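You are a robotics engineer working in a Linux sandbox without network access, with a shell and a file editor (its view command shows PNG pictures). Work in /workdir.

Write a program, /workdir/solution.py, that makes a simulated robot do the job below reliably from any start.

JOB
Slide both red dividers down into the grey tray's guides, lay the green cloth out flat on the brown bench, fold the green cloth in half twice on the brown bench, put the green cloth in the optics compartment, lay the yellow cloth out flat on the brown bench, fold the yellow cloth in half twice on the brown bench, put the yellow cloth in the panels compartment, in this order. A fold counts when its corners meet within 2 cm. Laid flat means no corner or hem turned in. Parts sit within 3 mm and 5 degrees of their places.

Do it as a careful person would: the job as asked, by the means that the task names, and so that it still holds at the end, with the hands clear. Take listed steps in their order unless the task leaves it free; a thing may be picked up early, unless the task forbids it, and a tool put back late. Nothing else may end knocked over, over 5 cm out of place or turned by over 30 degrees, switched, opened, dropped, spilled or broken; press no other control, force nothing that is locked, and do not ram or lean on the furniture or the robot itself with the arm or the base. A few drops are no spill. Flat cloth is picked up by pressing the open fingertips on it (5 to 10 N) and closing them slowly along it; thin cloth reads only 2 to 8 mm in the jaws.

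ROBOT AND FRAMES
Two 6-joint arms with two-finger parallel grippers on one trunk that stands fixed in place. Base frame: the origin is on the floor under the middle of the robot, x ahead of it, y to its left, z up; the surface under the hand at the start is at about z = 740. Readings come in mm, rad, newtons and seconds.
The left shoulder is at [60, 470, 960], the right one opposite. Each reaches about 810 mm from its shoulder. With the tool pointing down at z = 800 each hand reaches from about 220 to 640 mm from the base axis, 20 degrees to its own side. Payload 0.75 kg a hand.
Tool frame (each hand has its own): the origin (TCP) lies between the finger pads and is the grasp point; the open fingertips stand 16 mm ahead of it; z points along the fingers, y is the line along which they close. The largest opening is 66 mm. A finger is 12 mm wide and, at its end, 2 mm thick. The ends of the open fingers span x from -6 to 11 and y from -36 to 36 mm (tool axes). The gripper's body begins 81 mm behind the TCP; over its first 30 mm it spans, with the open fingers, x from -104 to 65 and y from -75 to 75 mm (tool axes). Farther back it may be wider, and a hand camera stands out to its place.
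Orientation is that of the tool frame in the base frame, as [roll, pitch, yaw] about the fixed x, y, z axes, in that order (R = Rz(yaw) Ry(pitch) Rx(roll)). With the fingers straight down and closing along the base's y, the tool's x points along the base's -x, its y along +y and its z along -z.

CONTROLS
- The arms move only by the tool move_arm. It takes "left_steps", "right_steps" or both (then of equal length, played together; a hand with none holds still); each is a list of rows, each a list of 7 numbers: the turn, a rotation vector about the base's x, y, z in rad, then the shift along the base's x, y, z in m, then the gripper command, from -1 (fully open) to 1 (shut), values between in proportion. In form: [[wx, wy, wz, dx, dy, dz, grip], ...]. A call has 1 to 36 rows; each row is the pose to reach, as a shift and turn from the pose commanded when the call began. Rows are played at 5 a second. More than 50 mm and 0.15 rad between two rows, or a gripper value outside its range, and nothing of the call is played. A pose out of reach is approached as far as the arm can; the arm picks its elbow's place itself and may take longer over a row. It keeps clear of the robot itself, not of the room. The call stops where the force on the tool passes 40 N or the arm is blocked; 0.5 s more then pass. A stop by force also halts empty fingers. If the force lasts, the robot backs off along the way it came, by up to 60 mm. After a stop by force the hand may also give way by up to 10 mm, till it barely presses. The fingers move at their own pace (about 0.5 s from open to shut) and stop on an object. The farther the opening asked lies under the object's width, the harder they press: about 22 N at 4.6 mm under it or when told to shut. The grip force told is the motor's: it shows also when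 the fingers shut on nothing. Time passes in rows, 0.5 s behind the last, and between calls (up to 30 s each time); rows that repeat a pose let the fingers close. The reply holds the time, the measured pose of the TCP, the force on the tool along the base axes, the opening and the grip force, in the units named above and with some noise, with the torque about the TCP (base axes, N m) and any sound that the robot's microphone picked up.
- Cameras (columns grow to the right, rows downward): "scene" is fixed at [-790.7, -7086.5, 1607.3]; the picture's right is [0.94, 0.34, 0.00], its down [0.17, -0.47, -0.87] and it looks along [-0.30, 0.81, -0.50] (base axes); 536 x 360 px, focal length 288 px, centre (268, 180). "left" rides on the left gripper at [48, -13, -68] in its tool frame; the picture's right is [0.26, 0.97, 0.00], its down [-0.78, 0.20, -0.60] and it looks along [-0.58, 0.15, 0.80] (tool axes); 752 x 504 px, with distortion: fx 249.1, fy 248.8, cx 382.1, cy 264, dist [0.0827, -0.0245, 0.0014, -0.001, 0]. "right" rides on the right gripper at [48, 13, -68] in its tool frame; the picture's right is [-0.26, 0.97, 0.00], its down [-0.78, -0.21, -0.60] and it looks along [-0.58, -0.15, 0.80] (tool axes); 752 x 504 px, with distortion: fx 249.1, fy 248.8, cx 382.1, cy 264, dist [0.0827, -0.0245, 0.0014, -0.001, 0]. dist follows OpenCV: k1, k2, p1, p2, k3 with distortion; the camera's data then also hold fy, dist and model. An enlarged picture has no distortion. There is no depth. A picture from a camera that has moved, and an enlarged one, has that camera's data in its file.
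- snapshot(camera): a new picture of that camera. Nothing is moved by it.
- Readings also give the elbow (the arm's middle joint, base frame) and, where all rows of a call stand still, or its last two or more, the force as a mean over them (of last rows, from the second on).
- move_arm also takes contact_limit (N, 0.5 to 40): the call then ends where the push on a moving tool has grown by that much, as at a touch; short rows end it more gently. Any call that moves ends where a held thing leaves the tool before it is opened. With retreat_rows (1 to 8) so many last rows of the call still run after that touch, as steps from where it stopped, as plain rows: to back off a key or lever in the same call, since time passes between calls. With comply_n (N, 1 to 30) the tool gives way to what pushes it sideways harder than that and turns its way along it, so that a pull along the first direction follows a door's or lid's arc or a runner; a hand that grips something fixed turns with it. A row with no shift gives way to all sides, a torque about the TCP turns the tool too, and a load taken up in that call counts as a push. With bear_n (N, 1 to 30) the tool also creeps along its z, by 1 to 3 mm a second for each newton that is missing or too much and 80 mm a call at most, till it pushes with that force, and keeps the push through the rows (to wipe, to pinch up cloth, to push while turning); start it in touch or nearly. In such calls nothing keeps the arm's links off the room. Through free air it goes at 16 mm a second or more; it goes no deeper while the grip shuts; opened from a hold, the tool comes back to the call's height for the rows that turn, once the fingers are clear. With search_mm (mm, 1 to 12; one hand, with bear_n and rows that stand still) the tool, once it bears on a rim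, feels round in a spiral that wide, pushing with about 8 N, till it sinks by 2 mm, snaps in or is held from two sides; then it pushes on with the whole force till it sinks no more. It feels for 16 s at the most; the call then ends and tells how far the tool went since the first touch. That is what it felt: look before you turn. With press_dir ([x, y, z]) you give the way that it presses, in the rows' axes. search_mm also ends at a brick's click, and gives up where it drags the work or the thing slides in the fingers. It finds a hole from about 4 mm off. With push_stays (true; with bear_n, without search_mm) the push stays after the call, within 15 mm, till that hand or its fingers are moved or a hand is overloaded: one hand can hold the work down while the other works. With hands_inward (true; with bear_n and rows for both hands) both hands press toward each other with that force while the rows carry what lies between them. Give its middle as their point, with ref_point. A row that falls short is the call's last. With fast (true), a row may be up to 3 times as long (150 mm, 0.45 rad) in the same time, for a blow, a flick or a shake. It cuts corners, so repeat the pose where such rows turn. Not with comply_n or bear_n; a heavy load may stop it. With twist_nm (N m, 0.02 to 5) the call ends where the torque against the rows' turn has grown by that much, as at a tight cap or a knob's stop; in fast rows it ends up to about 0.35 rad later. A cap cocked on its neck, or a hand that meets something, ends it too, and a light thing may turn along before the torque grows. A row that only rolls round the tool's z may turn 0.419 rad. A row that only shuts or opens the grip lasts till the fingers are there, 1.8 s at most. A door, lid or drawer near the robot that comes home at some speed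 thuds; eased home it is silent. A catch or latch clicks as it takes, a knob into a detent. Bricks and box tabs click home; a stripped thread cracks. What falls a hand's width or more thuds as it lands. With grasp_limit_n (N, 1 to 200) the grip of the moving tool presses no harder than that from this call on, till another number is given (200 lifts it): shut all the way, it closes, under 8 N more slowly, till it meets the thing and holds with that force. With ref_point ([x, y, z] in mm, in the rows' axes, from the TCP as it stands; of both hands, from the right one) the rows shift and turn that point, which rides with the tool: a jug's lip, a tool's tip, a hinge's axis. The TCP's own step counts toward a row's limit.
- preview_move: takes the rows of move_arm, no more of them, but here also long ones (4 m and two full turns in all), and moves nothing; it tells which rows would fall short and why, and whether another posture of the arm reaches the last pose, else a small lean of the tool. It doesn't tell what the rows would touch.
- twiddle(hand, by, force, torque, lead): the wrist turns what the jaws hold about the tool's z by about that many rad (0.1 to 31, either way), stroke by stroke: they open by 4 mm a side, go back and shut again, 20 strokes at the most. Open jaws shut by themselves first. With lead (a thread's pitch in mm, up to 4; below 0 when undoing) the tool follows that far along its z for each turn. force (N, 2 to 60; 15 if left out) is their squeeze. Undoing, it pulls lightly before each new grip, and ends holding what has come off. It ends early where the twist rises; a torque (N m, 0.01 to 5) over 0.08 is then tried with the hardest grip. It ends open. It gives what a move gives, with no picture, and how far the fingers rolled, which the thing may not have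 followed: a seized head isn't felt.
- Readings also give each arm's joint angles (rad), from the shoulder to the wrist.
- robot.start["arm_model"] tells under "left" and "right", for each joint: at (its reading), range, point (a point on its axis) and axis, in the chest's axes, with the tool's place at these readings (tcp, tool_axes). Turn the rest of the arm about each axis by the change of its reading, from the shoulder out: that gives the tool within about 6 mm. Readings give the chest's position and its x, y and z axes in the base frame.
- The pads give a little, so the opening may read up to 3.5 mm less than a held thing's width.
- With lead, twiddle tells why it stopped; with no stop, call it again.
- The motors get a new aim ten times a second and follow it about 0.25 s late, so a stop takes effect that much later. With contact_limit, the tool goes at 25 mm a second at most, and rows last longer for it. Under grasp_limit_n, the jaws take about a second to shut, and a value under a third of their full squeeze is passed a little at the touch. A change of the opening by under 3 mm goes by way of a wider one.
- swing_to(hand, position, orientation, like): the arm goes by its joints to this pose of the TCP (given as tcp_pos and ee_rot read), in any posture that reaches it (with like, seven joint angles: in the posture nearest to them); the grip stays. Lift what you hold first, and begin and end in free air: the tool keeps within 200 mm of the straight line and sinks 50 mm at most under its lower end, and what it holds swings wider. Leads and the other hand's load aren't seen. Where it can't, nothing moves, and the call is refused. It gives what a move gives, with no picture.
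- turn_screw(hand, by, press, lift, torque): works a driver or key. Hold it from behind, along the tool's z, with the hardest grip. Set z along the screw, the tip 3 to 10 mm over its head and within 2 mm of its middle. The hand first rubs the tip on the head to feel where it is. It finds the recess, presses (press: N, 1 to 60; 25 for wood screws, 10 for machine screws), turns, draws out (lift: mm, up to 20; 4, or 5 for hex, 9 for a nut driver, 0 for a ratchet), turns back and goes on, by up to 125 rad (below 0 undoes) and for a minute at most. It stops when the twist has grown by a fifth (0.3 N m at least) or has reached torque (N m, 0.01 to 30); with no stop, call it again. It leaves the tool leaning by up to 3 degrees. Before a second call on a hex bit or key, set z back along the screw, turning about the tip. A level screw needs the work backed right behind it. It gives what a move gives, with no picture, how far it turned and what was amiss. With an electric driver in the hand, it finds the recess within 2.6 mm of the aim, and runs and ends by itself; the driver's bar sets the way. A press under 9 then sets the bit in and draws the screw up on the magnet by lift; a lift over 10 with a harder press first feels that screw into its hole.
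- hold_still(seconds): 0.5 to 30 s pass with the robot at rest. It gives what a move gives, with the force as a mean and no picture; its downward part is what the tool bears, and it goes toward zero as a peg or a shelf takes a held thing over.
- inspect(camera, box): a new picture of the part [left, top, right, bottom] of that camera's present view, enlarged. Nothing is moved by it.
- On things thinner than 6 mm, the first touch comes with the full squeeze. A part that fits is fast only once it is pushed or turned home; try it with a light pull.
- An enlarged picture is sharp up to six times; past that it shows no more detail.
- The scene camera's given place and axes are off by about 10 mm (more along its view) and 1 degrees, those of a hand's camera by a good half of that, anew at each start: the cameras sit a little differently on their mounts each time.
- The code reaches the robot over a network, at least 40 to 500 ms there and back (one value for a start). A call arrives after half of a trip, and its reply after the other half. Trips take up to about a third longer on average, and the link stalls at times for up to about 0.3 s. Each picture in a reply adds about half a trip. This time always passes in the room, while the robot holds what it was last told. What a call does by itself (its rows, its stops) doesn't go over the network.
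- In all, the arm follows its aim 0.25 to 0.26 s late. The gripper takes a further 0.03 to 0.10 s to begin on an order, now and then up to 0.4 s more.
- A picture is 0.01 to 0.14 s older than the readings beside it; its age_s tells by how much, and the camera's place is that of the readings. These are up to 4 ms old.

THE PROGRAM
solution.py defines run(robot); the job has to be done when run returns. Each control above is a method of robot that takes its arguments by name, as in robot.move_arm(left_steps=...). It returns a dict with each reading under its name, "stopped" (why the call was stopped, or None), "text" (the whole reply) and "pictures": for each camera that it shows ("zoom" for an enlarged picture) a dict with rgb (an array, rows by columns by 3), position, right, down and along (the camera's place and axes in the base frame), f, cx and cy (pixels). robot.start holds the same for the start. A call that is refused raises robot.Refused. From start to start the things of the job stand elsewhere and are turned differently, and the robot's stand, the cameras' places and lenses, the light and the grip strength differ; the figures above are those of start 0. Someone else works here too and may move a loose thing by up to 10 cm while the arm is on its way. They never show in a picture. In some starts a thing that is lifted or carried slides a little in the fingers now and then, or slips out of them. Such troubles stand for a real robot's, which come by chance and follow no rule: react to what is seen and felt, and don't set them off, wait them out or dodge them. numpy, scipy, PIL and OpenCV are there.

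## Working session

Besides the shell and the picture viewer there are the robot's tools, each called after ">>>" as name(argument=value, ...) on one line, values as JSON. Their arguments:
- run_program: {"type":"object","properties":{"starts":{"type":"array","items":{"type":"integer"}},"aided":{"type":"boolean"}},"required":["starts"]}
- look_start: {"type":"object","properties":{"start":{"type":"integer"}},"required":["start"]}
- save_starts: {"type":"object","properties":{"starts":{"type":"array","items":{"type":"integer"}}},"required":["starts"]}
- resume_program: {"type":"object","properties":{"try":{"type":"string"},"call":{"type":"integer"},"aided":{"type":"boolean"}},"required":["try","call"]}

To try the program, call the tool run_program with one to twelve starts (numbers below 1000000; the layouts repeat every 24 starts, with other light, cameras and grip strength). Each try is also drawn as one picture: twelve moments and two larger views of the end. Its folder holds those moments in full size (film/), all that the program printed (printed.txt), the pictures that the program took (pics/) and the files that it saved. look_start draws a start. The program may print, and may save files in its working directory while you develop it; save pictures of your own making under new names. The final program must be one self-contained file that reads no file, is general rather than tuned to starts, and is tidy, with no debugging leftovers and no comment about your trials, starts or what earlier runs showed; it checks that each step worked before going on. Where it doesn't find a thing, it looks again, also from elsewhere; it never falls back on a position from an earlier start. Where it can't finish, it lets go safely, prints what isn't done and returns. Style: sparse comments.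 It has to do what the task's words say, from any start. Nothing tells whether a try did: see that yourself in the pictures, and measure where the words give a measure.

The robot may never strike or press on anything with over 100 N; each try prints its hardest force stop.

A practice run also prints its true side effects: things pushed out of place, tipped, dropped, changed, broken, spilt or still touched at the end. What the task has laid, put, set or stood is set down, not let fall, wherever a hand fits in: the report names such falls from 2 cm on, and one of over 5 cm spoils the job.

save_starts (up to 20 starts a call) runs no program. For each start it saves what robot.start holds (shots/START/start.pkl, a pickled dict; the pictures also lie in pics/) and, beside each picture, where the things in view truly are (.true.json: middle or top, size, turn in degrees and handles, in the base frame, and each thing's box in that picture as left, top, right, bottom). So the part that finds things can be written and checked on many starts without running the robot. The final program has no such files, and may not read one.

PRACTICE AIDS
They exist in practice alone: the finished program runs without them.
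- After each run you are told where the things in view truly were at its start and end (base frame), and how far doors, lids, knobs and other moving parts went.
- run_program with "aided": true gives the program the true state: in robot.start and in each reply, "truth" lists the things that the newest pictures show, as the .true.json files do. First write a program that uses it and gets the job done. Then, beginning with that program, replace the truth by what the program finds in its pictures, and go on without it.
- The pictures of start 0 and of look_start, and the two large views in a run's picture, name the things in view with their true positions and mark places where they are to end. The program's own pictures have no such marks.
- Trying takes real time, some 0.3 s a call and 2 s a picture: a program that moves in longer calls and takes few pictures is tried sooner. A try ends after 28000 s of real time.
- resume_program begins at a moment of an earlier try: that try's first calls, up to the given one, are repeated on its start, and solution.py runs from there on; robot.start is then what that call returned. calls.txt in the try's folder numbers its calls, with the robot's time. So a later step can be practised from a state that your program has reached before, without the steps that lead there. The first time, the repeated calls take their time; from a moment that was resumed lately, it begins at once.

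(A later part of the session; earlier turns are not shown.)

```bash
cd /workdir && cat src/p9*.py src/pb_run.py
```

```text
class Spreader:
    """Finds one cloth and brings it to lie flat in front of the robot."""

    def __init__(self, cell, colour, views):
        self.cell, self.colour, self.hands = cell, colour, Hands(cell)
        self.edge = cell.scene.bench.corners()[:, 0].min()
        self.random = np.random.default_rng(0)
        # Where the hands last let go, and how likely it was a corner that they held.
        self.marks = []
        self.best, self.stale, self.missed, self.touches = 0.0, 0, 0, []
        self.locate(views)

    def locate(self, views):
        scene = self.cell.scene
        self.where = Sheet(views, self.colour, scene.tray, scene.bench.centre, reach=(400, 650), cell=4, height=10).centre

    def beside_tray(self, width):
        """The y nearest to the robot's middle at which something this wide lies clear of the tray."""
        return max(self.cell.scene.tray.corners()[:, 1].max() + 25 + width / 2, 0)

    @property
    def place(self):
        """The middle of the flat cloth."""
        return vec(max(self.edge + 13, 280) + CLOTH_SIDE / 2, self.beside_tray(CLOTH_SIDE))

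    def look(self, reach=230):
        """The cloth as both cameras see it from above."""
        cell = self.cell
        for attempt in range(4):
            cell.go({arm: (*cell.viewpoint(arm, raised(self.where)), MAX_OPENING) for arm in cell.arms}, rest=1)
            views = [cell.snap(arm, ring(self.where, reach) if reach < 400 else None) for arm in cell.arms]
            try:
                sheet = Sheet(views, self.colour, cell.scene.tray, self.where)
            except Failure:
                self.locate(cell.look_round())
            else:
                inside = norm(sheet.outline - self.where).max() < reach + 10
                self.where = sheet.centre
                if inside or sheet.sure.mean() > 0.97 or attempt > 1:
                    trace_sheet(self, sheet)  #dbg
                    return sheet
            reach = 400
        raise Failure(f"the {self.colour} cloth isn't in sight")

    def rated_tips(self, sheet):
        """The tips. What hung lowest is a corner, and now lies farthest from where the hands let go."""
        first = []
        if self.marks:
            offsets, span = sheet.outline - self.marks[0][0], self.marks[-1][0] - self.marks[0][0]
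            first = [np.argmax(np.abs(offsets @ across(span)) if span.any() else norm(offsets))]
        tips = sheet.tips(*first)
        for xy, trust in self.marks:
            tip = min(tips, key=lambda tip: norm(tip.xy - xy))
            if norm(tip.xy - xy) < 75:
                tip.trust, tip.held = max(0.8 * trust, 0.2) * np.interp(tip.angle, [1.8, 2.4], [1, 0.5]), True
        if first and not tips[0].held:
            tips[0].trust = np.interp(tips[0].angle, [1.9, 2.5], [1, 0.5])
        return tips[:7]

    def choose_pair(self, sheet, least, doubt):
        """Grips at the two tips that are most likely the ends of one hem, or None."""
        options, doubled = [], sheet.cover < 0.58
        for a, b in permutations(self.rated_tips(sheet), 2):
            length, stray = norm(b.xy - a.xy), sheet.waviness(a, b)
            # A square corner of a doubled cloth may be two corners.
            grips = [(top_grip if doubled and tip.angle > 1.25 and not tip.held else tip_grip)(tip) for tip in (a, b)]
            worth = a.trust * b.trust * np.interp(length, [140, 200, 245, 280, 310], [0.3, 0.7, 1, 1, 0.6])
            flaws = stray / 30 + abs(length - CLOTH_SIDE) / 40 + np.maximum(vec(a.angle, b.angle) - 1.75, 0).sum()
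            if a.held and b.held and doubled:
                worth *= 0.3
            elif flaws < 2 and doubled:
                worth += (2 - flaws) * max(a.trust, b.trust) / 2
            elif flaws < 2 and min(a.angle, b.angle) > 1.0:
                options.append((worth + 2 - flaws, hem_grips(sheet, a.index, b.index)))
            options.append((worth, grips))
        options = [(worth * np.exp(doubt * self.random.normal()), grips) for worth, grips in options
                   if worth > least and norm(grips[0].xy - grips[1].xy) > 135]
        for worth, grips in sorted(options, key=lambda option: -option[0])[:10]:
            choices = [dict(zip(self.cell.arms, order)) for order in (grips, grips[::-1])
                       if unit(order[0].xy - order[1].xy)[1] > -0.35]
            plans = [(plan[0], choice) for choice in choices for plan in [self.hands.plan(choice)] if plan]
            trace("pair" if plans else "no way", worth, [(g.xy.round().tolist(), g.opening, round(float(g.trust), 2)) for g in grips])  #dbg
            if plans:
                return min(plans, key=lambda plan: plan[0])[1]
        return None

    def lay(self, grips, sheet, turn_over):
        """Lifts the cloth with both hands and lays it down; one held by a hem keeps its face, or is turned over."""
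        cell, hands = self.cell, self.hands
        left, right = (grips[arm] for arm in cell.arms)
        by_hem = left.scoops
        outward = vec(-1 if by_hem and (left.jaw @ across(left.xy - right.xy) > 0) != turn_over else 1, 0)
        hands.take(grips, sheet if by_hem else None)
        trace_cloth(self, "took")  #dbg
        self.marks = []
        yaws = hands.lift_pair(raised((LIFTED_X, self.place[1]), 300))
        hands.check_hold(grips)
        if by_hem:
            yaws = {arm: -arm.side * np.pi / 2 for arm in yaws}
        hands.stretch(CLOTH_SIDE - 2 * CORNER_INSET if by_hem else 1.35 * CLOTH_SIDE)
        hands.check_hold(grips)
        y = self.beside_tray(norm(cell.left.tip - cell.right.tip) + (2 * CORNER_INSET if by_hem else 70))
        x = self.place[0] + outward[0] * (CLOTH_SIDE / 2 - HEM_DEPTH + 2) if by_hem else self.edge + 300
        if outward[0] > 0:
            hands.drape(y, self.edge, x, yaws)
        else:
            hands.fling(y, x, yaws)
        trace_cloth(self, f"laid {outward[0]}")  #dbg
        self.marks = [(arm.tip[:2], grips[arm].trust) for arm in cell.arms]
        self.where = vec(x, y) - 105 * outward
        hands.release(cell.arms, outward, 12)

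    def lift_by_tip(self, sheet, arm, missed=0):
        """Takes a tip with one hand, or a heap by its middle, and lifts the cloth clear of the bench."""
        tray = self.cell.scene.tray
        tips = sorted(self.rated_tips(sheet), key=lambda tip: -tip.trust * norm(tip.xy - sheet.centre) * self.random.uniform(1, 1.3))
        grips = [(top_grip if missed % 2 or tip.angle > 1.3 else tip_grip)(tip) for tip in tips]
        spots = [sheet.centre] + [(sheet.centre + tip.xy) / 2 for tip in tips]
        if tray.clearance(sheet.centre) < 30:
            spots = sorted(sheet.points[::7], key=lambda xy: norm(compartments(tray) - xy).min())[:1] + spots
        heap = [Grip(xy, across(direction(arm.bearing(xy))), 60, 0.3) for xy in spots]
        for grip in heap + grips if missed > 1 or tray.clearance(sheet.centre) < 0 else grips + heap:
            in_tray = tray.clearance(grip.xy) < 0
            if (not in_tray or norm(compartments(tray) - grip.xy).min() < 40) and self.hands.plan({arm: grip}):
                break
        else:
            raise Failure(f"the {self.colour} cloth is out of reach")
        self.hands.take({arm: grip}, floor=in_tray * (TRAY_FLOOR - BENCH_Z))
        self.marks = []
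        inward = arm.shoulder[:2] + direction(arm.bearing(arm.tip)) * np.clip(norm((arm.tip - arm.shoulder)[:2]), 330, 560)
        inward[0] = max(inward[0], self.edge + 90)
        self.cell.move({arm: [self.hands.held_pose(arm, raised(arm.tip, 170), *yaw_and_lean(arm.pose[1])),
                              self.hands.held_pose(arm, raised(inward, 365), arm.bearing(arm.tip))]}, step=30)
        self.hands.check_hold([arm])
        return grip.trust

    def draw_out(self, arm, trust=0.3):
        """Lays the cloth that hangs from this hand out in a line that both hands reach."""
        cell, hands, way = self.cell, self.hands, vec(0, arm.side)
        start = vec(self.place[0] - 5, self.beside_tray(200) - 85 if arm is cell.left else 100)
        top, room = raised(start, 365), np.inf if arm is cell.left else start[1] - cell.scene.tray.corners()[:, 1].max() - 50
        cell.move({arm: [hands.held_pose(arm, raised(arm.tip, 365), arm.bearing(arm.tip)), hands.held_pose(arm, top, arm.bearing(top))],
                   cell.other(arm): [(*cell.viewpoint(cell.other(arm), raised(start, 110), height=300, back=350), MAX_OPENING)]},
                  step=30, rest=3)
        hands.check_hold([arm])
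        length = np.clip(hang_length(cell.snap(cell.other(arm)), self.colour, arm.tip), 170, 360)
        trace("hang", length, true_cloth(self.colour) and I(arm.tip[2] - true_cloth(self.colour)[0][:, 2]))  #dbg
        path = [(0, min(length + 15, 365)), (25, length - 20), (0.6 * length, 0.42 * length), (length, 30), (length + 25, 8)]
        cell.move({arm: [hands.held_pose(arm, raised(start + way * min(far, room), height), arm.bearing(start), -0.4 * way * far / length)
                         for far, height in path]}, step=22, rest=1)
        self.marks = [(arm.tip[:2], trust)]
        self.where = arm.tip[:2] - way * min(length, room) / 2
        hands.release([arm], way, 12)

    def make_room(self, other_cloth):
        """Moves this cloth out of the way of the work on the other one."""
        cell, arm = self.cell, self.cell.left
        zones = [Box(raised((self.place[0] + 100, self.beside_tray(400))), np.eye(3), [265, 195, 1]),
                 Box(raised(self.place + [-50, 140]), np.eye(3), [120, 200, 1])]
        for attempt in range(5):
            sheet = self.look()
            if min(zone.clearance(sheet.outline).min() for zone in zones) > 10 - 15 * attempt:
                return
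            grid = Plan(cell.scene.bench.centre, (350, 600), 15).xy.reshape(-1, 2)
            grid = grid[np.abs(norm(grid - arm.shoulder[:2]) - 490) < 130]
            room = np.min([zone.clearance(grid) for zone in zones]
                          + [norm(grid - other_cloth) - 90, -cell.scene.bench.clearance(grid)], 0)
            goal = grid[np.argmax(np.minimum(room, 150) - 0.05 * norm(grid - self.place))]
            trace("park", goal, room.max())  #dbg
            try:
                self.lift_by_tip(sheet, arm, attempt)
                cell.move({arm: [self.hands.held_pose(arm, raised(goal, height), arm.bearing(goal))
                                 for height in (365, 365, 365, 200, 20)]}, step=22, rest=1)
                self.where = goal
            except Failure as failure:
                trace_failure(failure)  #dbg
            self.put_down()

    def lies_square(self, sheet):
        return sheet.cover > 0.94 and np.abs(sheet.measures()[1] - CLOTH_SIDE).max() < 13.5 \
            and norm(sheet.centre - self.place) < 28

    def touch_due(self, sheet):
        """What a cloth that lies square still needs before it is folded, or None."""
        corners, _, gaps = sheet.measures()
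        skew = np.ptp(norm(corners[:2] - corners[2:]))
        for touch, flaw, limits in ((self.square_up, skew, (7, 11)), (self.smooth_corners, gaps.max(), (7.5, 11))):
            done = self.touches.count(touch)
            if done < len(limits) and flaw > limits[done]:
                return touch
        return None

    def lies_flat(self, sheet):
        return self.lies_square(sheet) and not self.touch_due(sheet) and sheet.measures()[2].max() < 11

    def smooth_corners(self, sheet):
        """Strokes out the corners that are turned in."""
        corners, _, gaps = sheet.measures()
        for pair in ((0, 3), (1, 2)):
            self.hands.smooth({arm: (corners[i], unit(corners[i] - sheet.centre)) for arm, i in zip(self.cell.arms, pair)
                               if gaps[i] > 6.5}, min(2.2 * gaps[list(pair)].max() + 16, 62))

    def square_up(self, sheet):
        """Draws the shorter diagonal out to the length of the other one."""
        corners = quadrangle(sheet.outline)
        diagonals = corners[:2] - corners[2:]
        short = norm(diagonals).argmin()
        way = unit(diagonals[short])
        self.hands.draw_apart({arm: Grip(corner - arm.side * 24 * way, way, 0, 0.5)
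                               for arm, corner in zip(self.cell.arms, corners[short::2])}, np.ptp(norm(diagonals)) / 2 + 6)

    def spread(self, sheet):
        """One step toward lying flat."""
        cell = self.cell
        touch = not self.missed and self.lies_square(sheet) and self.touch_due(sheet)
        if touch:
            self.touches.append(touch)
            return touch(sheet)
        self.best, self.stale = (sheet.cover, 0) if sheet.cover > self.best + 0.03 else (self.best, self.stale + 1)
        # A corner that no stroke brings out is tucked under.
        turn_over, self.touches = self.smooth_corners in self.touches or self.stale % 3 == 2, []
        astray = cell.scene.bench.clearance(sheet.outline).max() > 15 or cell.scene.tray.clearance(sheet.centre) < 30
        grips = None
        if sheet.cover > 0.33 or self.marks:
            least = 0.12 if self.stale < 4 or sheet.cover > 0.7 else 0.9
            grips = self.choose_pair(sheet, least, 0.07 * self.stale + 0.3 * self.missed)
        if grips:
            return self.lay(grips, sheet, turn_over)
        arm = cell.left if (sheet.centre[1] > -60) != (self.missed % 3 == 2) else cell.right
        self.draw_out(arm, self.lift_by_tip(sheet, arm, self.missed + astray))
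        self.best = 0.0

    def put_down(self):
        """Lowers whatever the hands hold to the bench, and lets go."""
        cell, hands = self.cell, self.hands
        holding = [arm for arm in cell.arms if hands.holds(arm)]
        with suppress(Failure):
            if len(holding) == 1 and holding[0].tip[2] > BENCH_Z + 150:
                return self.draw_out(holding[0])
        if holding:
            middle = np.mean([arm.tip for arm in holding], 0)
            shift = vec(max(self.edge + 0.6 * (middle[2] - BENCH_Z) - middle[0], 0), 0, 0)
            self.where = (middle + shift)[:2]
            with suppress(Failure):
                cell.move({arm: [hands.held_pose(arm, tip, *yaw_and_lean(arm.pose[1])) for tip in
                                 (arm.tip + shift, raised(arm.tip + shift, 14 + 40 * (cell.scene.tray.clearance(arm.tip) < 25)))]
                           for arm in holding}, step=22)
        cell.let_go()
CLOTHS = (("green", "OPTICS"), ("yellow", "PANELS"))


def lettering(ink):
    """A line of print, cut out and brought to a standard size and contrast."""
    left, top, width, height = cv2.boundingRect((ink > 0.5 * ink.max()).astype(np.uint8))
    line = cv2.resize(ink[top:top + height, left:left + width].astype(np.float32), (96, 20), interpolation=cv2.INTER_AREA)
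    line = cv2.GaussianBlur(line, (0, 0), 1.2)
    return (line - line.mean()) / (line.std() + 1e-6)


def label_likeness(view, tray, middle, words):
    """How much the label on a compartment's floor looks like each of the words."""
    offsets = Plan((0, 0), COMPARTMENT_HALF[::-1] - 12, 0.5).xy[..., ::-1] @ tray.R[:2, :2].T
    pixels = view.project(raised(middle + offsets, TRAY_FLOOR - BENCH_Z)).astype(np.float32)
    floor = cv2.remap(view.rgb.mean(2).astype(np.float32), pixels[..., 0], pixels[..., 1], cv2.INTER_LINEAR)
    paper = cv2.morphologyEx(floor, cv2.MORPH_CLOSE, disc(8))
    labels = blobs(shrunk(paper > (np.median(paper) + np.percentile(paper, 98)) / 2, 3), 3000)
    if not labels:
        return np.zeros(len(words))
    seen = lettering((paper - floor) * labels[0])
    printed = [lettering(cv2.putText(np.zeros((100, 400), np.uint8), word, (10, 70), cv2.FONT_HERSHEY_SIMPLEX, 2, 255, 8))
               for word in words]
    return vec(*(max((seen * line).mean(), (seen[::-1, ::-1] * line).mean()) for line in printed))


def read_labels(cell, words):
    """The index of each word's compartment."""
    for _ in range(3):
        near, far = (label_likeness(cell.look_at_compartment(middle), cell.scene.tray, middle, words)
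                     for middle in compartments(cell.scene.tray))
        lead = near[0] + far[1] - near[1] - far[0]
        trace("labels", near, far)  #dbg
        if abs(lead) > 0.15:
            return (0, 1) if lead > 0 else (1, 0)
        cell.look_into_tray()
    raise Failure("the compartments' labels can't be read")


def run(robot):
    cell = Cell(robot)
    left_to_do = ["both dividers into their guides"] + [f"the {colour} cloth into {word}" for colour, word in CLOTHS]
    try:
        views = cell.survey()
        trace_start(robot, cell)  #dbg
        DividerWork(cell, views).run()
        left_to_do.pop(0)
        places = read_labels(cell, [word for _, word in CLOTHS])
        cell.let_go()
        first, second = (ClothWork(cell, colour, views) for colour, _ in CLOTHS)
        second.make_room(first.where)
        for work, place in zip((first, second), places):
            work.run(place)
            left_to_do.pop(0)
    except (Failure, robot.Refused) as failure:
        trace_failure(failure)  #dbg
        print(f"Not done: {', '.join(left_to_do)} ({failure}).")
    with suppress(Failure, robot.Refused):
        cell.let_go()
```

```bash
cd /workdir && cat src/p0_base.py src/p1_arm.py
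```

```text
"""Sets two dividers into a tray, then spreads, folds and stows two cloths.

Lengths are in mm and angles in rad. The arms' readings are corrected by a model that is
fitted, at each start, to the edges of the bench, the tray and the fingers in the pictures.
"""
from contextlib import suppress
from itertools import permutations

import cv2
import numpy as np
from scipy.ndimage import gaussian_filter1d, map_coordinates
from scipy.spatial.transform import Rotation

BENCH_Z = 740.0
TRAY_HALF = np.array([201.0, 94.0, 17.0])
TRAY_FLOOR = BENCH_Z + 4
SLOT_OFFSET = 20.7
COMPARTMENT_OFFSET = 112.0
COMPARTMENT_HALF = np.array([85.0, 90.0])
DIVIDER_HALF = np.array([89.5, 6.0, 22.0])
MAX_OPENING = 66.0
UP = np.array([0.0, 0.0, 1.0])
TOOL_DOWN = np.diag([-1.0, 1.0, -1.0])


class Failure(Exception):
    """A step that could not be completed."""


def vec(*values):
    return np.array(values, float)


def norm(v):
    return np.linalg.norm(v, axis=-1)


def unit(v):
    return v / np.maximum(norm(v), 1e-12)[..., None]


def wrap(angle, period=2 * np.pi):
    return (angle + period / 2) % period - period / 2


def heading(v):
    return np.arctan2(v[..., 1], v[..., 0])


def direction(angle):
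    return np.stack([np.cos(angle), np.sin(angle)], -1)


def across(v):
    return np.stack([-v[..., 1], v[..., 0]], -1)


def raised(xy, height=0.0):
    """The point at this height above the bench."""
    xy = np.asarray(xy, float)[..., :2]
    return np.concatenate([xy, np.full(xy.shape[:-1] + (1,), BENCH_Z + height)], -1)


def ring(xy, radius):
    return raised(xy[:2] + radius * direction(np.arange(8) * np.pi / 4))


def rot(w):
    return Rotation.from_rotvec(w).as_matrix()


def rot_z(angle):
    return rot(UP * angle)


def rotvec(R):
    return Rotation.from_matrix(R).as_rotvec()


def apply(R, v):
    return (R @ v[..., None])[..., 0]


def orthonormal(R):
    u, _, v = np.linalg.svd(R)
    return u @ v


def tool_rotation(yaw, lean=(0.0, 0.0)):
    """Fingers down and the camera facing yaw, then the fingertips swung by the vector lean."""
    return rot(vec(lean[1], -lean[0], 0)) @ rot_z(yaw) @ TOOL_DOWN


def yaw_and_lean(R):
    lean = unit(R[:2, 2]) * np.arccos(np.clip(-R[2, 2], -1, 1))
    return heading(-(rot(vec(-lean[1], lean[0], 0)) @ R)[:, 0]), lean


CORNER_SIGNS = np.array([[x, y, z] for x in (-1, 1) for y in (-1, 1) for z in (-1, 1)], float)


class Box:
    def __init__(self, centre, R, half):
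        self.centre, self.R, self.half = np.array(centre, float), R, np.array(half, float)

    def corners(self):
        return self.centre + (CORNER_SIGNS * self.half) @ self.R.T

    def local(self, points):
        return (points - self.centre) @ self.R

    def moved(self, shift, turn=(0.0, 0.0, 0.0)):
        return Box(self.centre + shift, rot(np.array(turn, float)) @ self.R, self.half)

    def clearance(self, xy):
        """Distance in the plan from the box's footprint, negative inside."""
        axes = unit(self.R[:2, 0])
        axes = np.stack([axes, across(axes)], 1)
        half = np.abs((self.corners() - self.centre)[:, :2] @ axes).max(0)
        d = np.abs((np.asarray(xy)[..., :2] - self.centre[:2]) @ axes) - half
        return norm(np.maximum(d, 0)) + np.minimum(d.max(-1), 0)

    def outline(self, eye):
        """Corner index pairs of the silhouette, ordered so that their planes face outward."""
        seen, corners, pairs = self.local(eye), self.corners(), []
        for i, signs in enumerate(CORNER_SIGNS):
            for axis in range(3):
                faces = np.delete(signs * seen > self.half, axis)
                if signs[axis] < 0 and faces[0] != faces[1]:
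                    j = i + (4 >> axis)
                    inward = np.cross(corners[i] - eye, corners[j] - eye) @ (self.centre - eye) > 0
                    pairs.append((j, i) if inward else (i, j))
        return np.array(pairs, int).reshape(-1, 2)


def robust_fit(residuals, x, spread, scale, prior=0.0, weight=1.0, steps=3):
    """Gauss-Newton with a Cauchy loss of width scale and a Gaussian prior of this spread."""
    x, spread = np.array(x, float), np.array(spread, float)
    for _ in range(steps):
        r = residuals(x)
        J = np.stack([(residuals(x + d) - r) / 1e-4 for d in np.diag(spread * 1e-4)], 1)
        w = weight / (scale ** 2 + r ** 2)
        H = J.T @ (J * w[:, None]) + np.eye(len(x))
        x -= spread * np.linalg.solve(H, J.T @ (w * r) + (x - prior) / spread)
    return x
JOINTS = [0, 1, 3, 4, 5, 6]
TIP = vec(3, 0, 16)
# Joint offsets, sag of four joints, shift and tilt of the shoulder, shift and turn of the camera.
ERROR_SPREAD = np.r_[0.03, 0.03, 0.03, 0.07, 0.05, 0.09, [0.006] * 4, 15, 10, 10, 0.015, 0.015,
                     1.0, 1.0, 1.5, [0.007] * 3]

# How far a joint trails its command by friction, sinks under the arm's weight, and gives to 1 N mm.
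DEAD_BAND = vec(4.3, 10, 7, 1, 2, 4) / 1000
SAG = vec(0, 7, 5.5, 0, 3, 0) / 1000
GIVE = 4e-6

# Spheres round a hand, from its fingertips: centre and radius.
HAND_SPHERES = np.array([[0, 0, -15, 25], [0, 25, -60, 33], [0, -25, -60, 33], [0, 50, -108, 30], [0, -50, -108, 30],
                         [-75, 0, -112, 35], [-85, 0, -150, 35], [42, 0, -92, 28], [0, 0, -115, 50], [0, 0, -170, 45],
                         [0, 0, -216, 45]], float)
# The robot keeps its hands ahead of its stand, up to this height.
STAND_FRONT, STAND_TOP = 168.0, 900.0


class Arm:
    """One arm's kinematics. Poses are those of the point between the fingertips' ends."""

    def __init__(self, name, start):
        model, chest = start["arm_model"][name], np.array(start["chest position"])
        self.name = name
        self.side = 1 if name == "left" else -1
        self.at = np.array(model["at"])[JOINTS]
        self.limits = np.array(model["range"])[JOINTS]
        self.axes = unit(np.array(model["axis"])[JOINTS])
        self.points = np.array(model["point"])[JOINTS] + chest
        self.tcp = np.array(model["tcp"]) + chest
        self.shoulder = self.points[1]
        upper = self.points[2] - self.shoulder
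        self.links = norm(np.diff([self.shoulder, self.points[2], self.points[4], self.tcp], axis=0))
        self.crank = np.arctan2(norm(upper[:2]), upper[2]) - self.at[1]
        self.errors = np.zeros(len(ERROR_SPREAD))
        self.read(start)
        self.lead, self.aimed = np.zeros(6), self.fine_q
        camera = start["pictures"][name]
        self.told_mount = (self.read_R.T @ (camera["position"] - self.read_p), self.read_R.T @ camera_axes(camera))
        self.mount = self.told_mount
        self.opening, self.push = MAX_OPENING, 0.0

    def read(self, reply):
        self.q = np.array(reply[self.name + "_joint angles"])[JOINTS]
        self.read_p = np.array(reply[self.name + "_tcp_pos"], float)
        self.read_R = Rotation.from_euler("xyz", reply[self.name + "_ee_rot"]).as_matrix()
        self.fine_q = self.joints(self.read_p, self.read_R)[0]
        self.width = reply[self.name + "_width"]
        self.force = np.array(reply[self.name + "_wrist_force"], float)

    def follow(self, picture):
        """Brings the pose up to date from the camera's place in a new picture."""
        self.read_R = camera_axes(picture) @ self.told_mount[1].T
        self.read_p = picture["position"] - self.read_R @ self.told_mount[0]
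        self.fine_q = self.joints(self.read_p, self.read_R)[0]

    def posture(self, q):
        """Joint axes, points on them, and the weight's torque about each."""
        R, t, axes, points = np.eye(3), np.zeros(3), [], []
        for axis, point, turn in zip(self.axes, self.points, rot(self.axes * (q - self.at)[:, None])):
            axes.append(R @ axis)
            points.append(R @ point + t)
            t, R = t + R @ (point - turn @ point), R @ turn
        axes, points = np.array(axes), np.array(points)
        masses = (points[[1, 2, 4]] + [points[2], points[4], R @ self.tcp + t]) / 2
        levers = np.array([(masses[first:] - points[j]).sum(0) for j, first in enumerate([0, 0, 1, 1, 2, 2])])
        return axes, points, (np.cross(levers, -UP) * axes).sum(1) / [300, 300, 300, 100, 100, 100]

    def true_camera(self, posture, p, R, errors):
        """The camera's true pose from its told one; takes stacks of poses as well."""
        axes, points, torque = posture
        offsets = errors[:6] + torque * np.r_[0, errors[6:10], 0]
        p, R = p + R @ errors[15:18], R @ rot(errors[18:21])
        for j in range(5, -1, -1):
            turn = rot(axes[..., j, :] * offsets[..., j, None])
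            p, R = points[..., j, :] + apply(turn, p - points[..., j, :]), turn @ R
        tilt = rot(np.r_[errors[13:15], 0])
        return self.shoulder + apply(tilt, p - self.shoulder) + errors[10:13], tilt @ R

    def true_pose(self, q, p, R):
        p, R = self.true_camera(self.posture(q), p + R @ self.told_mount[0], R @ self.told_mount[1], self.errors)
        R = R @ self.mount[1].T
        return p + R @ (TIP - self.mount[0]), R

    @property
    def pose(self):
        return self.true_pose(self.q, self.read_p, self.read_R)

    @property
    def tip(self):
        return self.pose[0]

    def joints(self, tcp, R):
        """Joint angles for a pose as read, and the reach left over."""
        upper, fore, hand = self.links
        w = tcp - hand * R[:, 2] - self.shoulder
        spare = upper + fore - norm(w)
        d = np.clip(norm(w), 50, upper + fore - 1e-3)
        line, swing = np.arctan2(norm(w[:2]), w[2]), heading(w)
        lift = line - np.arccos((upper ** 2 + d ** 2 - fore ** 2) / (2 * upper * d)) - self.crank
        slope = line + np.arccos((fore ** 2 + d ** 2 - upper ** 2) / (2 * fore * d))
        along = np.r_[np.sin(slope) * direction(swing), np.cos(slope)]
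        level = np.r_[across(direction(swing)), 0]
        hinge = unit(np.cross(along, R[:, 2]))
        roll = np.arctan2(np.cross(level, hinge) @ along, level @ hinge)
        spin = np.arctan2(np.cross(hinge, R[:, 1]) @ R[:, 2], hinge @ R[:, 1])
        pitch = np.arccos(np.clip(along @ R[:, 2], -1, 1))
        return vec(swing, lift, slope - lift, roll, pitch, spin) * [-self.side, 1, 1, -self.side, 1, -self.side], spare

    def reading_for(self, tip, R, rounds=2):
        """The pose to read when the fingertips truly are at this one."""
        read_p, read_R = tip - R @ TIP, R
        for _ in range(rounds):
            true_p, true_R = self.true_pose(self.joints(read_p, read_R)[0], read_p, read_R)
            turn = R @ true_R.T
            read_p, read_R = tip + turn @ (read_p - true_p), turn @ read_R
        return read_p, read_R

    def commands(self, rows):
        """The present command, then those under which the soft joints follow these poses and push down."""
        self.lead = np.clip(self.lead + self.aimed - self.fine_q, -DEAD_BAND, DEAD_BAND)
        self.aimed, aims = self.fine_q, []
        for p, R, _, push in [(self.read_p, self.read_R, self.opening, self.push)] + rows:
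            q = self.joints(p, R)[0]
            self.lead = np.clip(self.lead + 6 * (q - self.aimed), -DEAD_BAND, DEAD_BAND)
            self.aimed = q
            axes, points, torque = self.posture(q)
            levers = np.cross(axes, p + R @ TIP - points)[:, 2]
            turns = axes * (self.lead - SAG * torque - GIVE * push * levers)[:, None]
            aims.append((p + np.cross(turns, p - points).sum(0), rot(turns.sum(0)) @ R))
        return aims

    def arrived(self, origin, stopped):
        """A joint that has moved far trails by its dead band, wherever it came to rest."""
        slid = np.clip(np.abs(self.fine_q - origin) / (5 * DEAD_BAND), 0, 1)
        self.aimed = self.aimed + slid * (self.fine_q - self.aimed)
        if stopped:
            self.lead, self.aimed, self.push = np.zeros(6), self.fine_q, 0.0

    def ease(self, tip, R, exact=False):
        """How well a pose can be taken: below 0 it can't, from 1 on with room to spare."""
        q, spare = self.joints(*(self.reading_for(tip, R, 1) if exact else (tip - R @ TIP, R)))
        room = np.minimum(q - self.limits[:, 0], self.limits[:, 1] - q).min()
        return min((spare - (6 if exact else 14)) / 20, (room - 0.15) / 0.3, (q[4] - 0.25) / 0.3,
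                   (1.5 - abs(q[3])) / 0.5, stand_gap(tip, R) / 20)

    def within_reach(self, p, R):
        q, spare = self.joints(p, R)
        return spare > -2 and (q > self.limits[:, 0]).all() and (q < self.limits[:, 1]).all()

    def spheres(self, tip, R):
        """Spheres round the hand and the forearm."""
        elbow, wrist = self.posture(self.joints(tip - R @ TIP, R)[0])[1][[2, 4]]
        return np.vstack([hand_spheres(tip, R), np.c_[np.linspace(wrist, elbow, 6)[1:], np.full(5, 45)]])

    def bearing(self, point):
        return heading(point[:2] - self.shoulder[:2])

    def reaching(self, tip, yaw, max_lean=0.65, wanted=0.6, lean=(0.0, 0.0), outward=None):
        """The orientation nearest to the one asked in which the point is reached, or None."""
        outward = direction(self.bearing(tip)) if outward is None else outward
        best, found = 0.0, None
        for extra in sorted(np.arange(-0.3, max_lean + 0.01, 0.05), key=abs):
            total = np.array(lean) + extra * outward
            if norm(total) <= max_lean + 0.01:
                R = tool_rotation(yaw, total)
                ease = self.ease(tip, R)
                if ease >= wanted:
                    return R
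                if ease > best:
                    best, found = ease, R
        return found

    def between(self, start, end, share):
        """Poses on the way, turning so that the wrist doesn't pass its limit."""
        states = []
        for p, R in (start, end):
            yaw, lean = yaw_and_lean(R)
            bearing = self.bearing(p - R[:, 2] * self.links[2])
            states.append(np.r_[p, bearing + wrap(yaw - bearing), lean])
        return [(s[:3], tool_rotation(s[3], s[4:])) for s in states[0] + np.outer(share, states[1] - states[0])]


def camera_axes(picture):
    return orthonormal(np.stack([picture["right"], picture["down"], picture["along"]], 1))


def grip_value(opening):
    return float(np.clip(1 - 2 * opening / MAX_OPENING, -1, 1))


def hand_spheres(tip, R):
    return np.c_[tip + HAND_SPHERES[:, :3] @ R.T, HAND_SPHERES[:, 3]]


def spheres_gap(a, b):
    return (norm(a[:, None, :3] - b[:, :3]) - a[:, 3, None] - b[:, 3]).min()


def hands_gap(pose, other):
    return spheres_gap(hand_spheres(*pose[:2]), hand_spheres(*other[:2]))


def stand_gap(tip, R):
    x, _, z, radius = hand_spheres(tip, R)[:-1].T
    return (np.maximum(x - STAND_FRONT, z - STAND_TOP) - radius).min()


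class Motion:
    """Moves the hands, in true coordinates."""

    def __init__(self, robot):
        self.robot = robot
        self.left, self.right = self.arms = [Arm(name, robot.start) for name in ("left", "right")]
        self.stopped = None

    def other(self, arm):
        return self.left if arm is self.right else self.right

    def note(self, reply):
        self.stopped = reply["stopped"]
        for arm in self.arms:
            arm.read(reply)
        trace_reply(self, reply)  #dbg

    def play(self, tracks, **options):
        """Plays, for each arm, rows of (position, orientation, opening, push) in its readings' terms.

        Cloth that shifts in the fingers can end a call as if it had left them; the rows then go on.
        """
        for _ in range(5):
            if self.send(tracks, **options) or "left the tool" not in self.stopped:
                break
            done = np.argmin(np.sum([[norm(row[0] - arm.read_p) + abs(row[2] - arm.width) for row in track]
                                     for arm, track in tracks.items()], 0))
            tracks = {arm: track[done:] for arm, track in tracks.items()}
        return not self.stopped

    def send(self, tracks, **options):
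        origins = {arm: arm.fine_q for arm in tracks}
        aims = {arm: arm.commands(track) for arm, track in tracks.items()}
        for first in range(0, max(map(len, tracks.values())), 36):
            steps = {}
            for arm, track in tracks.items():
                (p0, R0), *poses = aims[arm][first:first + 37]
                openings = [row[2] for row in track[first:first + 36]]
                steps[arm.name + "_steps"] = [[*map(float, np.r_[rotvec(R @ R0.T), (p - p0) / 1000]), grip_value(w)]
                                              for (p, R), w in zip(poses, openings)]
                arm.opening, arm.push = track[first:first + 36][-1][2:]
            trace_call(steps, options)  #dbg
            reply = self.robot.move_arm(**steps, **options)
            self.note(reply)
            if "out of reach" in reply["text"] and any(norm(arm.read_p - track[:first + 36][-1][0]) > 20
                                                       for arm, track in tracks.items()):
                self.stopped = self.stopped or "fell short"
            if self.stopped:
                break
        for arm in tracks:
            arm.arrived(origins[arm], self.stopped)
        return not self.stopped

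    def move(self, paths, step=35.0, turn=0.125, rest=0, push=0.0, **options):
        """Takes each arm along its waypoints (tip, R) or (tip, R, opening), all in time; rests with a push."""
        legs = max(map(len, paths.values()))
        last = {arm: (*arm.pose, arm.opening) for arm in paths}
        tracks = {arm: [] for arm in paths}
        least_gap = min(8, hands_gap(self.left.pose, self.right.pose) - 2)
        for leg in range(legs):
            goals = {arm: (*path[min(leg, len(path) - 1)], last[arm][2])[:3] for arm, path in paths.items()}
            count = 1
            while True:
                rows, need, ways = {}, 0.0, {arm: [arm.pose] * count for arm in self.arms}
                share = np.arange(1, count + 1) / count
                for arm, goal in goals.items():
                    ways[arm] = arm.between(last[arm][:2], goal[:2], share)
                    poses = [arm.reading_for(*pose) for pose in ways[arm]]
                    rows[arm] = [(*pose, last[arm][2] + s * (goal[2] - last[arm][2]), 0.0) for pose, s in zip(poses, share)]
                    chain = (tracks[arm][-1:] or [(arm.read_p, arm.read_R)]) + poses
                    for a, b in zip(chain, chain[1:]):
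                        need = max(need, norm(b[0] - a[0]) / step, norm(rotvec(b[1] @ a[1].T)) / turn)
                if need <= 1.03:
                    break
                if count > 150:
                    raise Failure(f"no smooth way for the {' and '.join(arm.name for arm in paths)} arm")
                count = max(count + 1, min(int(count * need), 4 * count + 8))
            if min(map(hands_gap, *ways.values())) < least_gap:
                raise Failure("the hands would meet")
            for arm in paths:
                if not all(arm.within_reach(*row[:2]) for row in rows[arm][min(2, count - 1):]):
                    raise Failure(f"the way is out of the {arm.name} arm's reach")
                tracks[arm] += rows[arm]
            last = goals
        return self.play({arm: track + [(*track[-1][:3], push)] * rest for arm, track in tracks.items()}, **options)

    def settle(self, goals, within=1.5, tries=3):
        """Corrects what the soft joints leave of the way to these poses; height counts less."""
        for _ in range(tries):
            off = {arm: [goal] for arm, goal in goals.items() if norm((goal[0] - arm.tip) * [1, 1, 0.5]) > within}
            if not off or not self.move(off, rest=1):
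                break

    def set_opening(self, openings, rows=1, **options):
        return self.play({arm: [(arm.read_p, arm.read_R, w, arm.push) for w in np.linspace(arm.opening, goal, rows + 1)[1:]]
                          for arm, goal in openings.items()}, **options)

    def wait(self, seconds):
        self.note(self.robot.hold_still(seconds=seconds))
```

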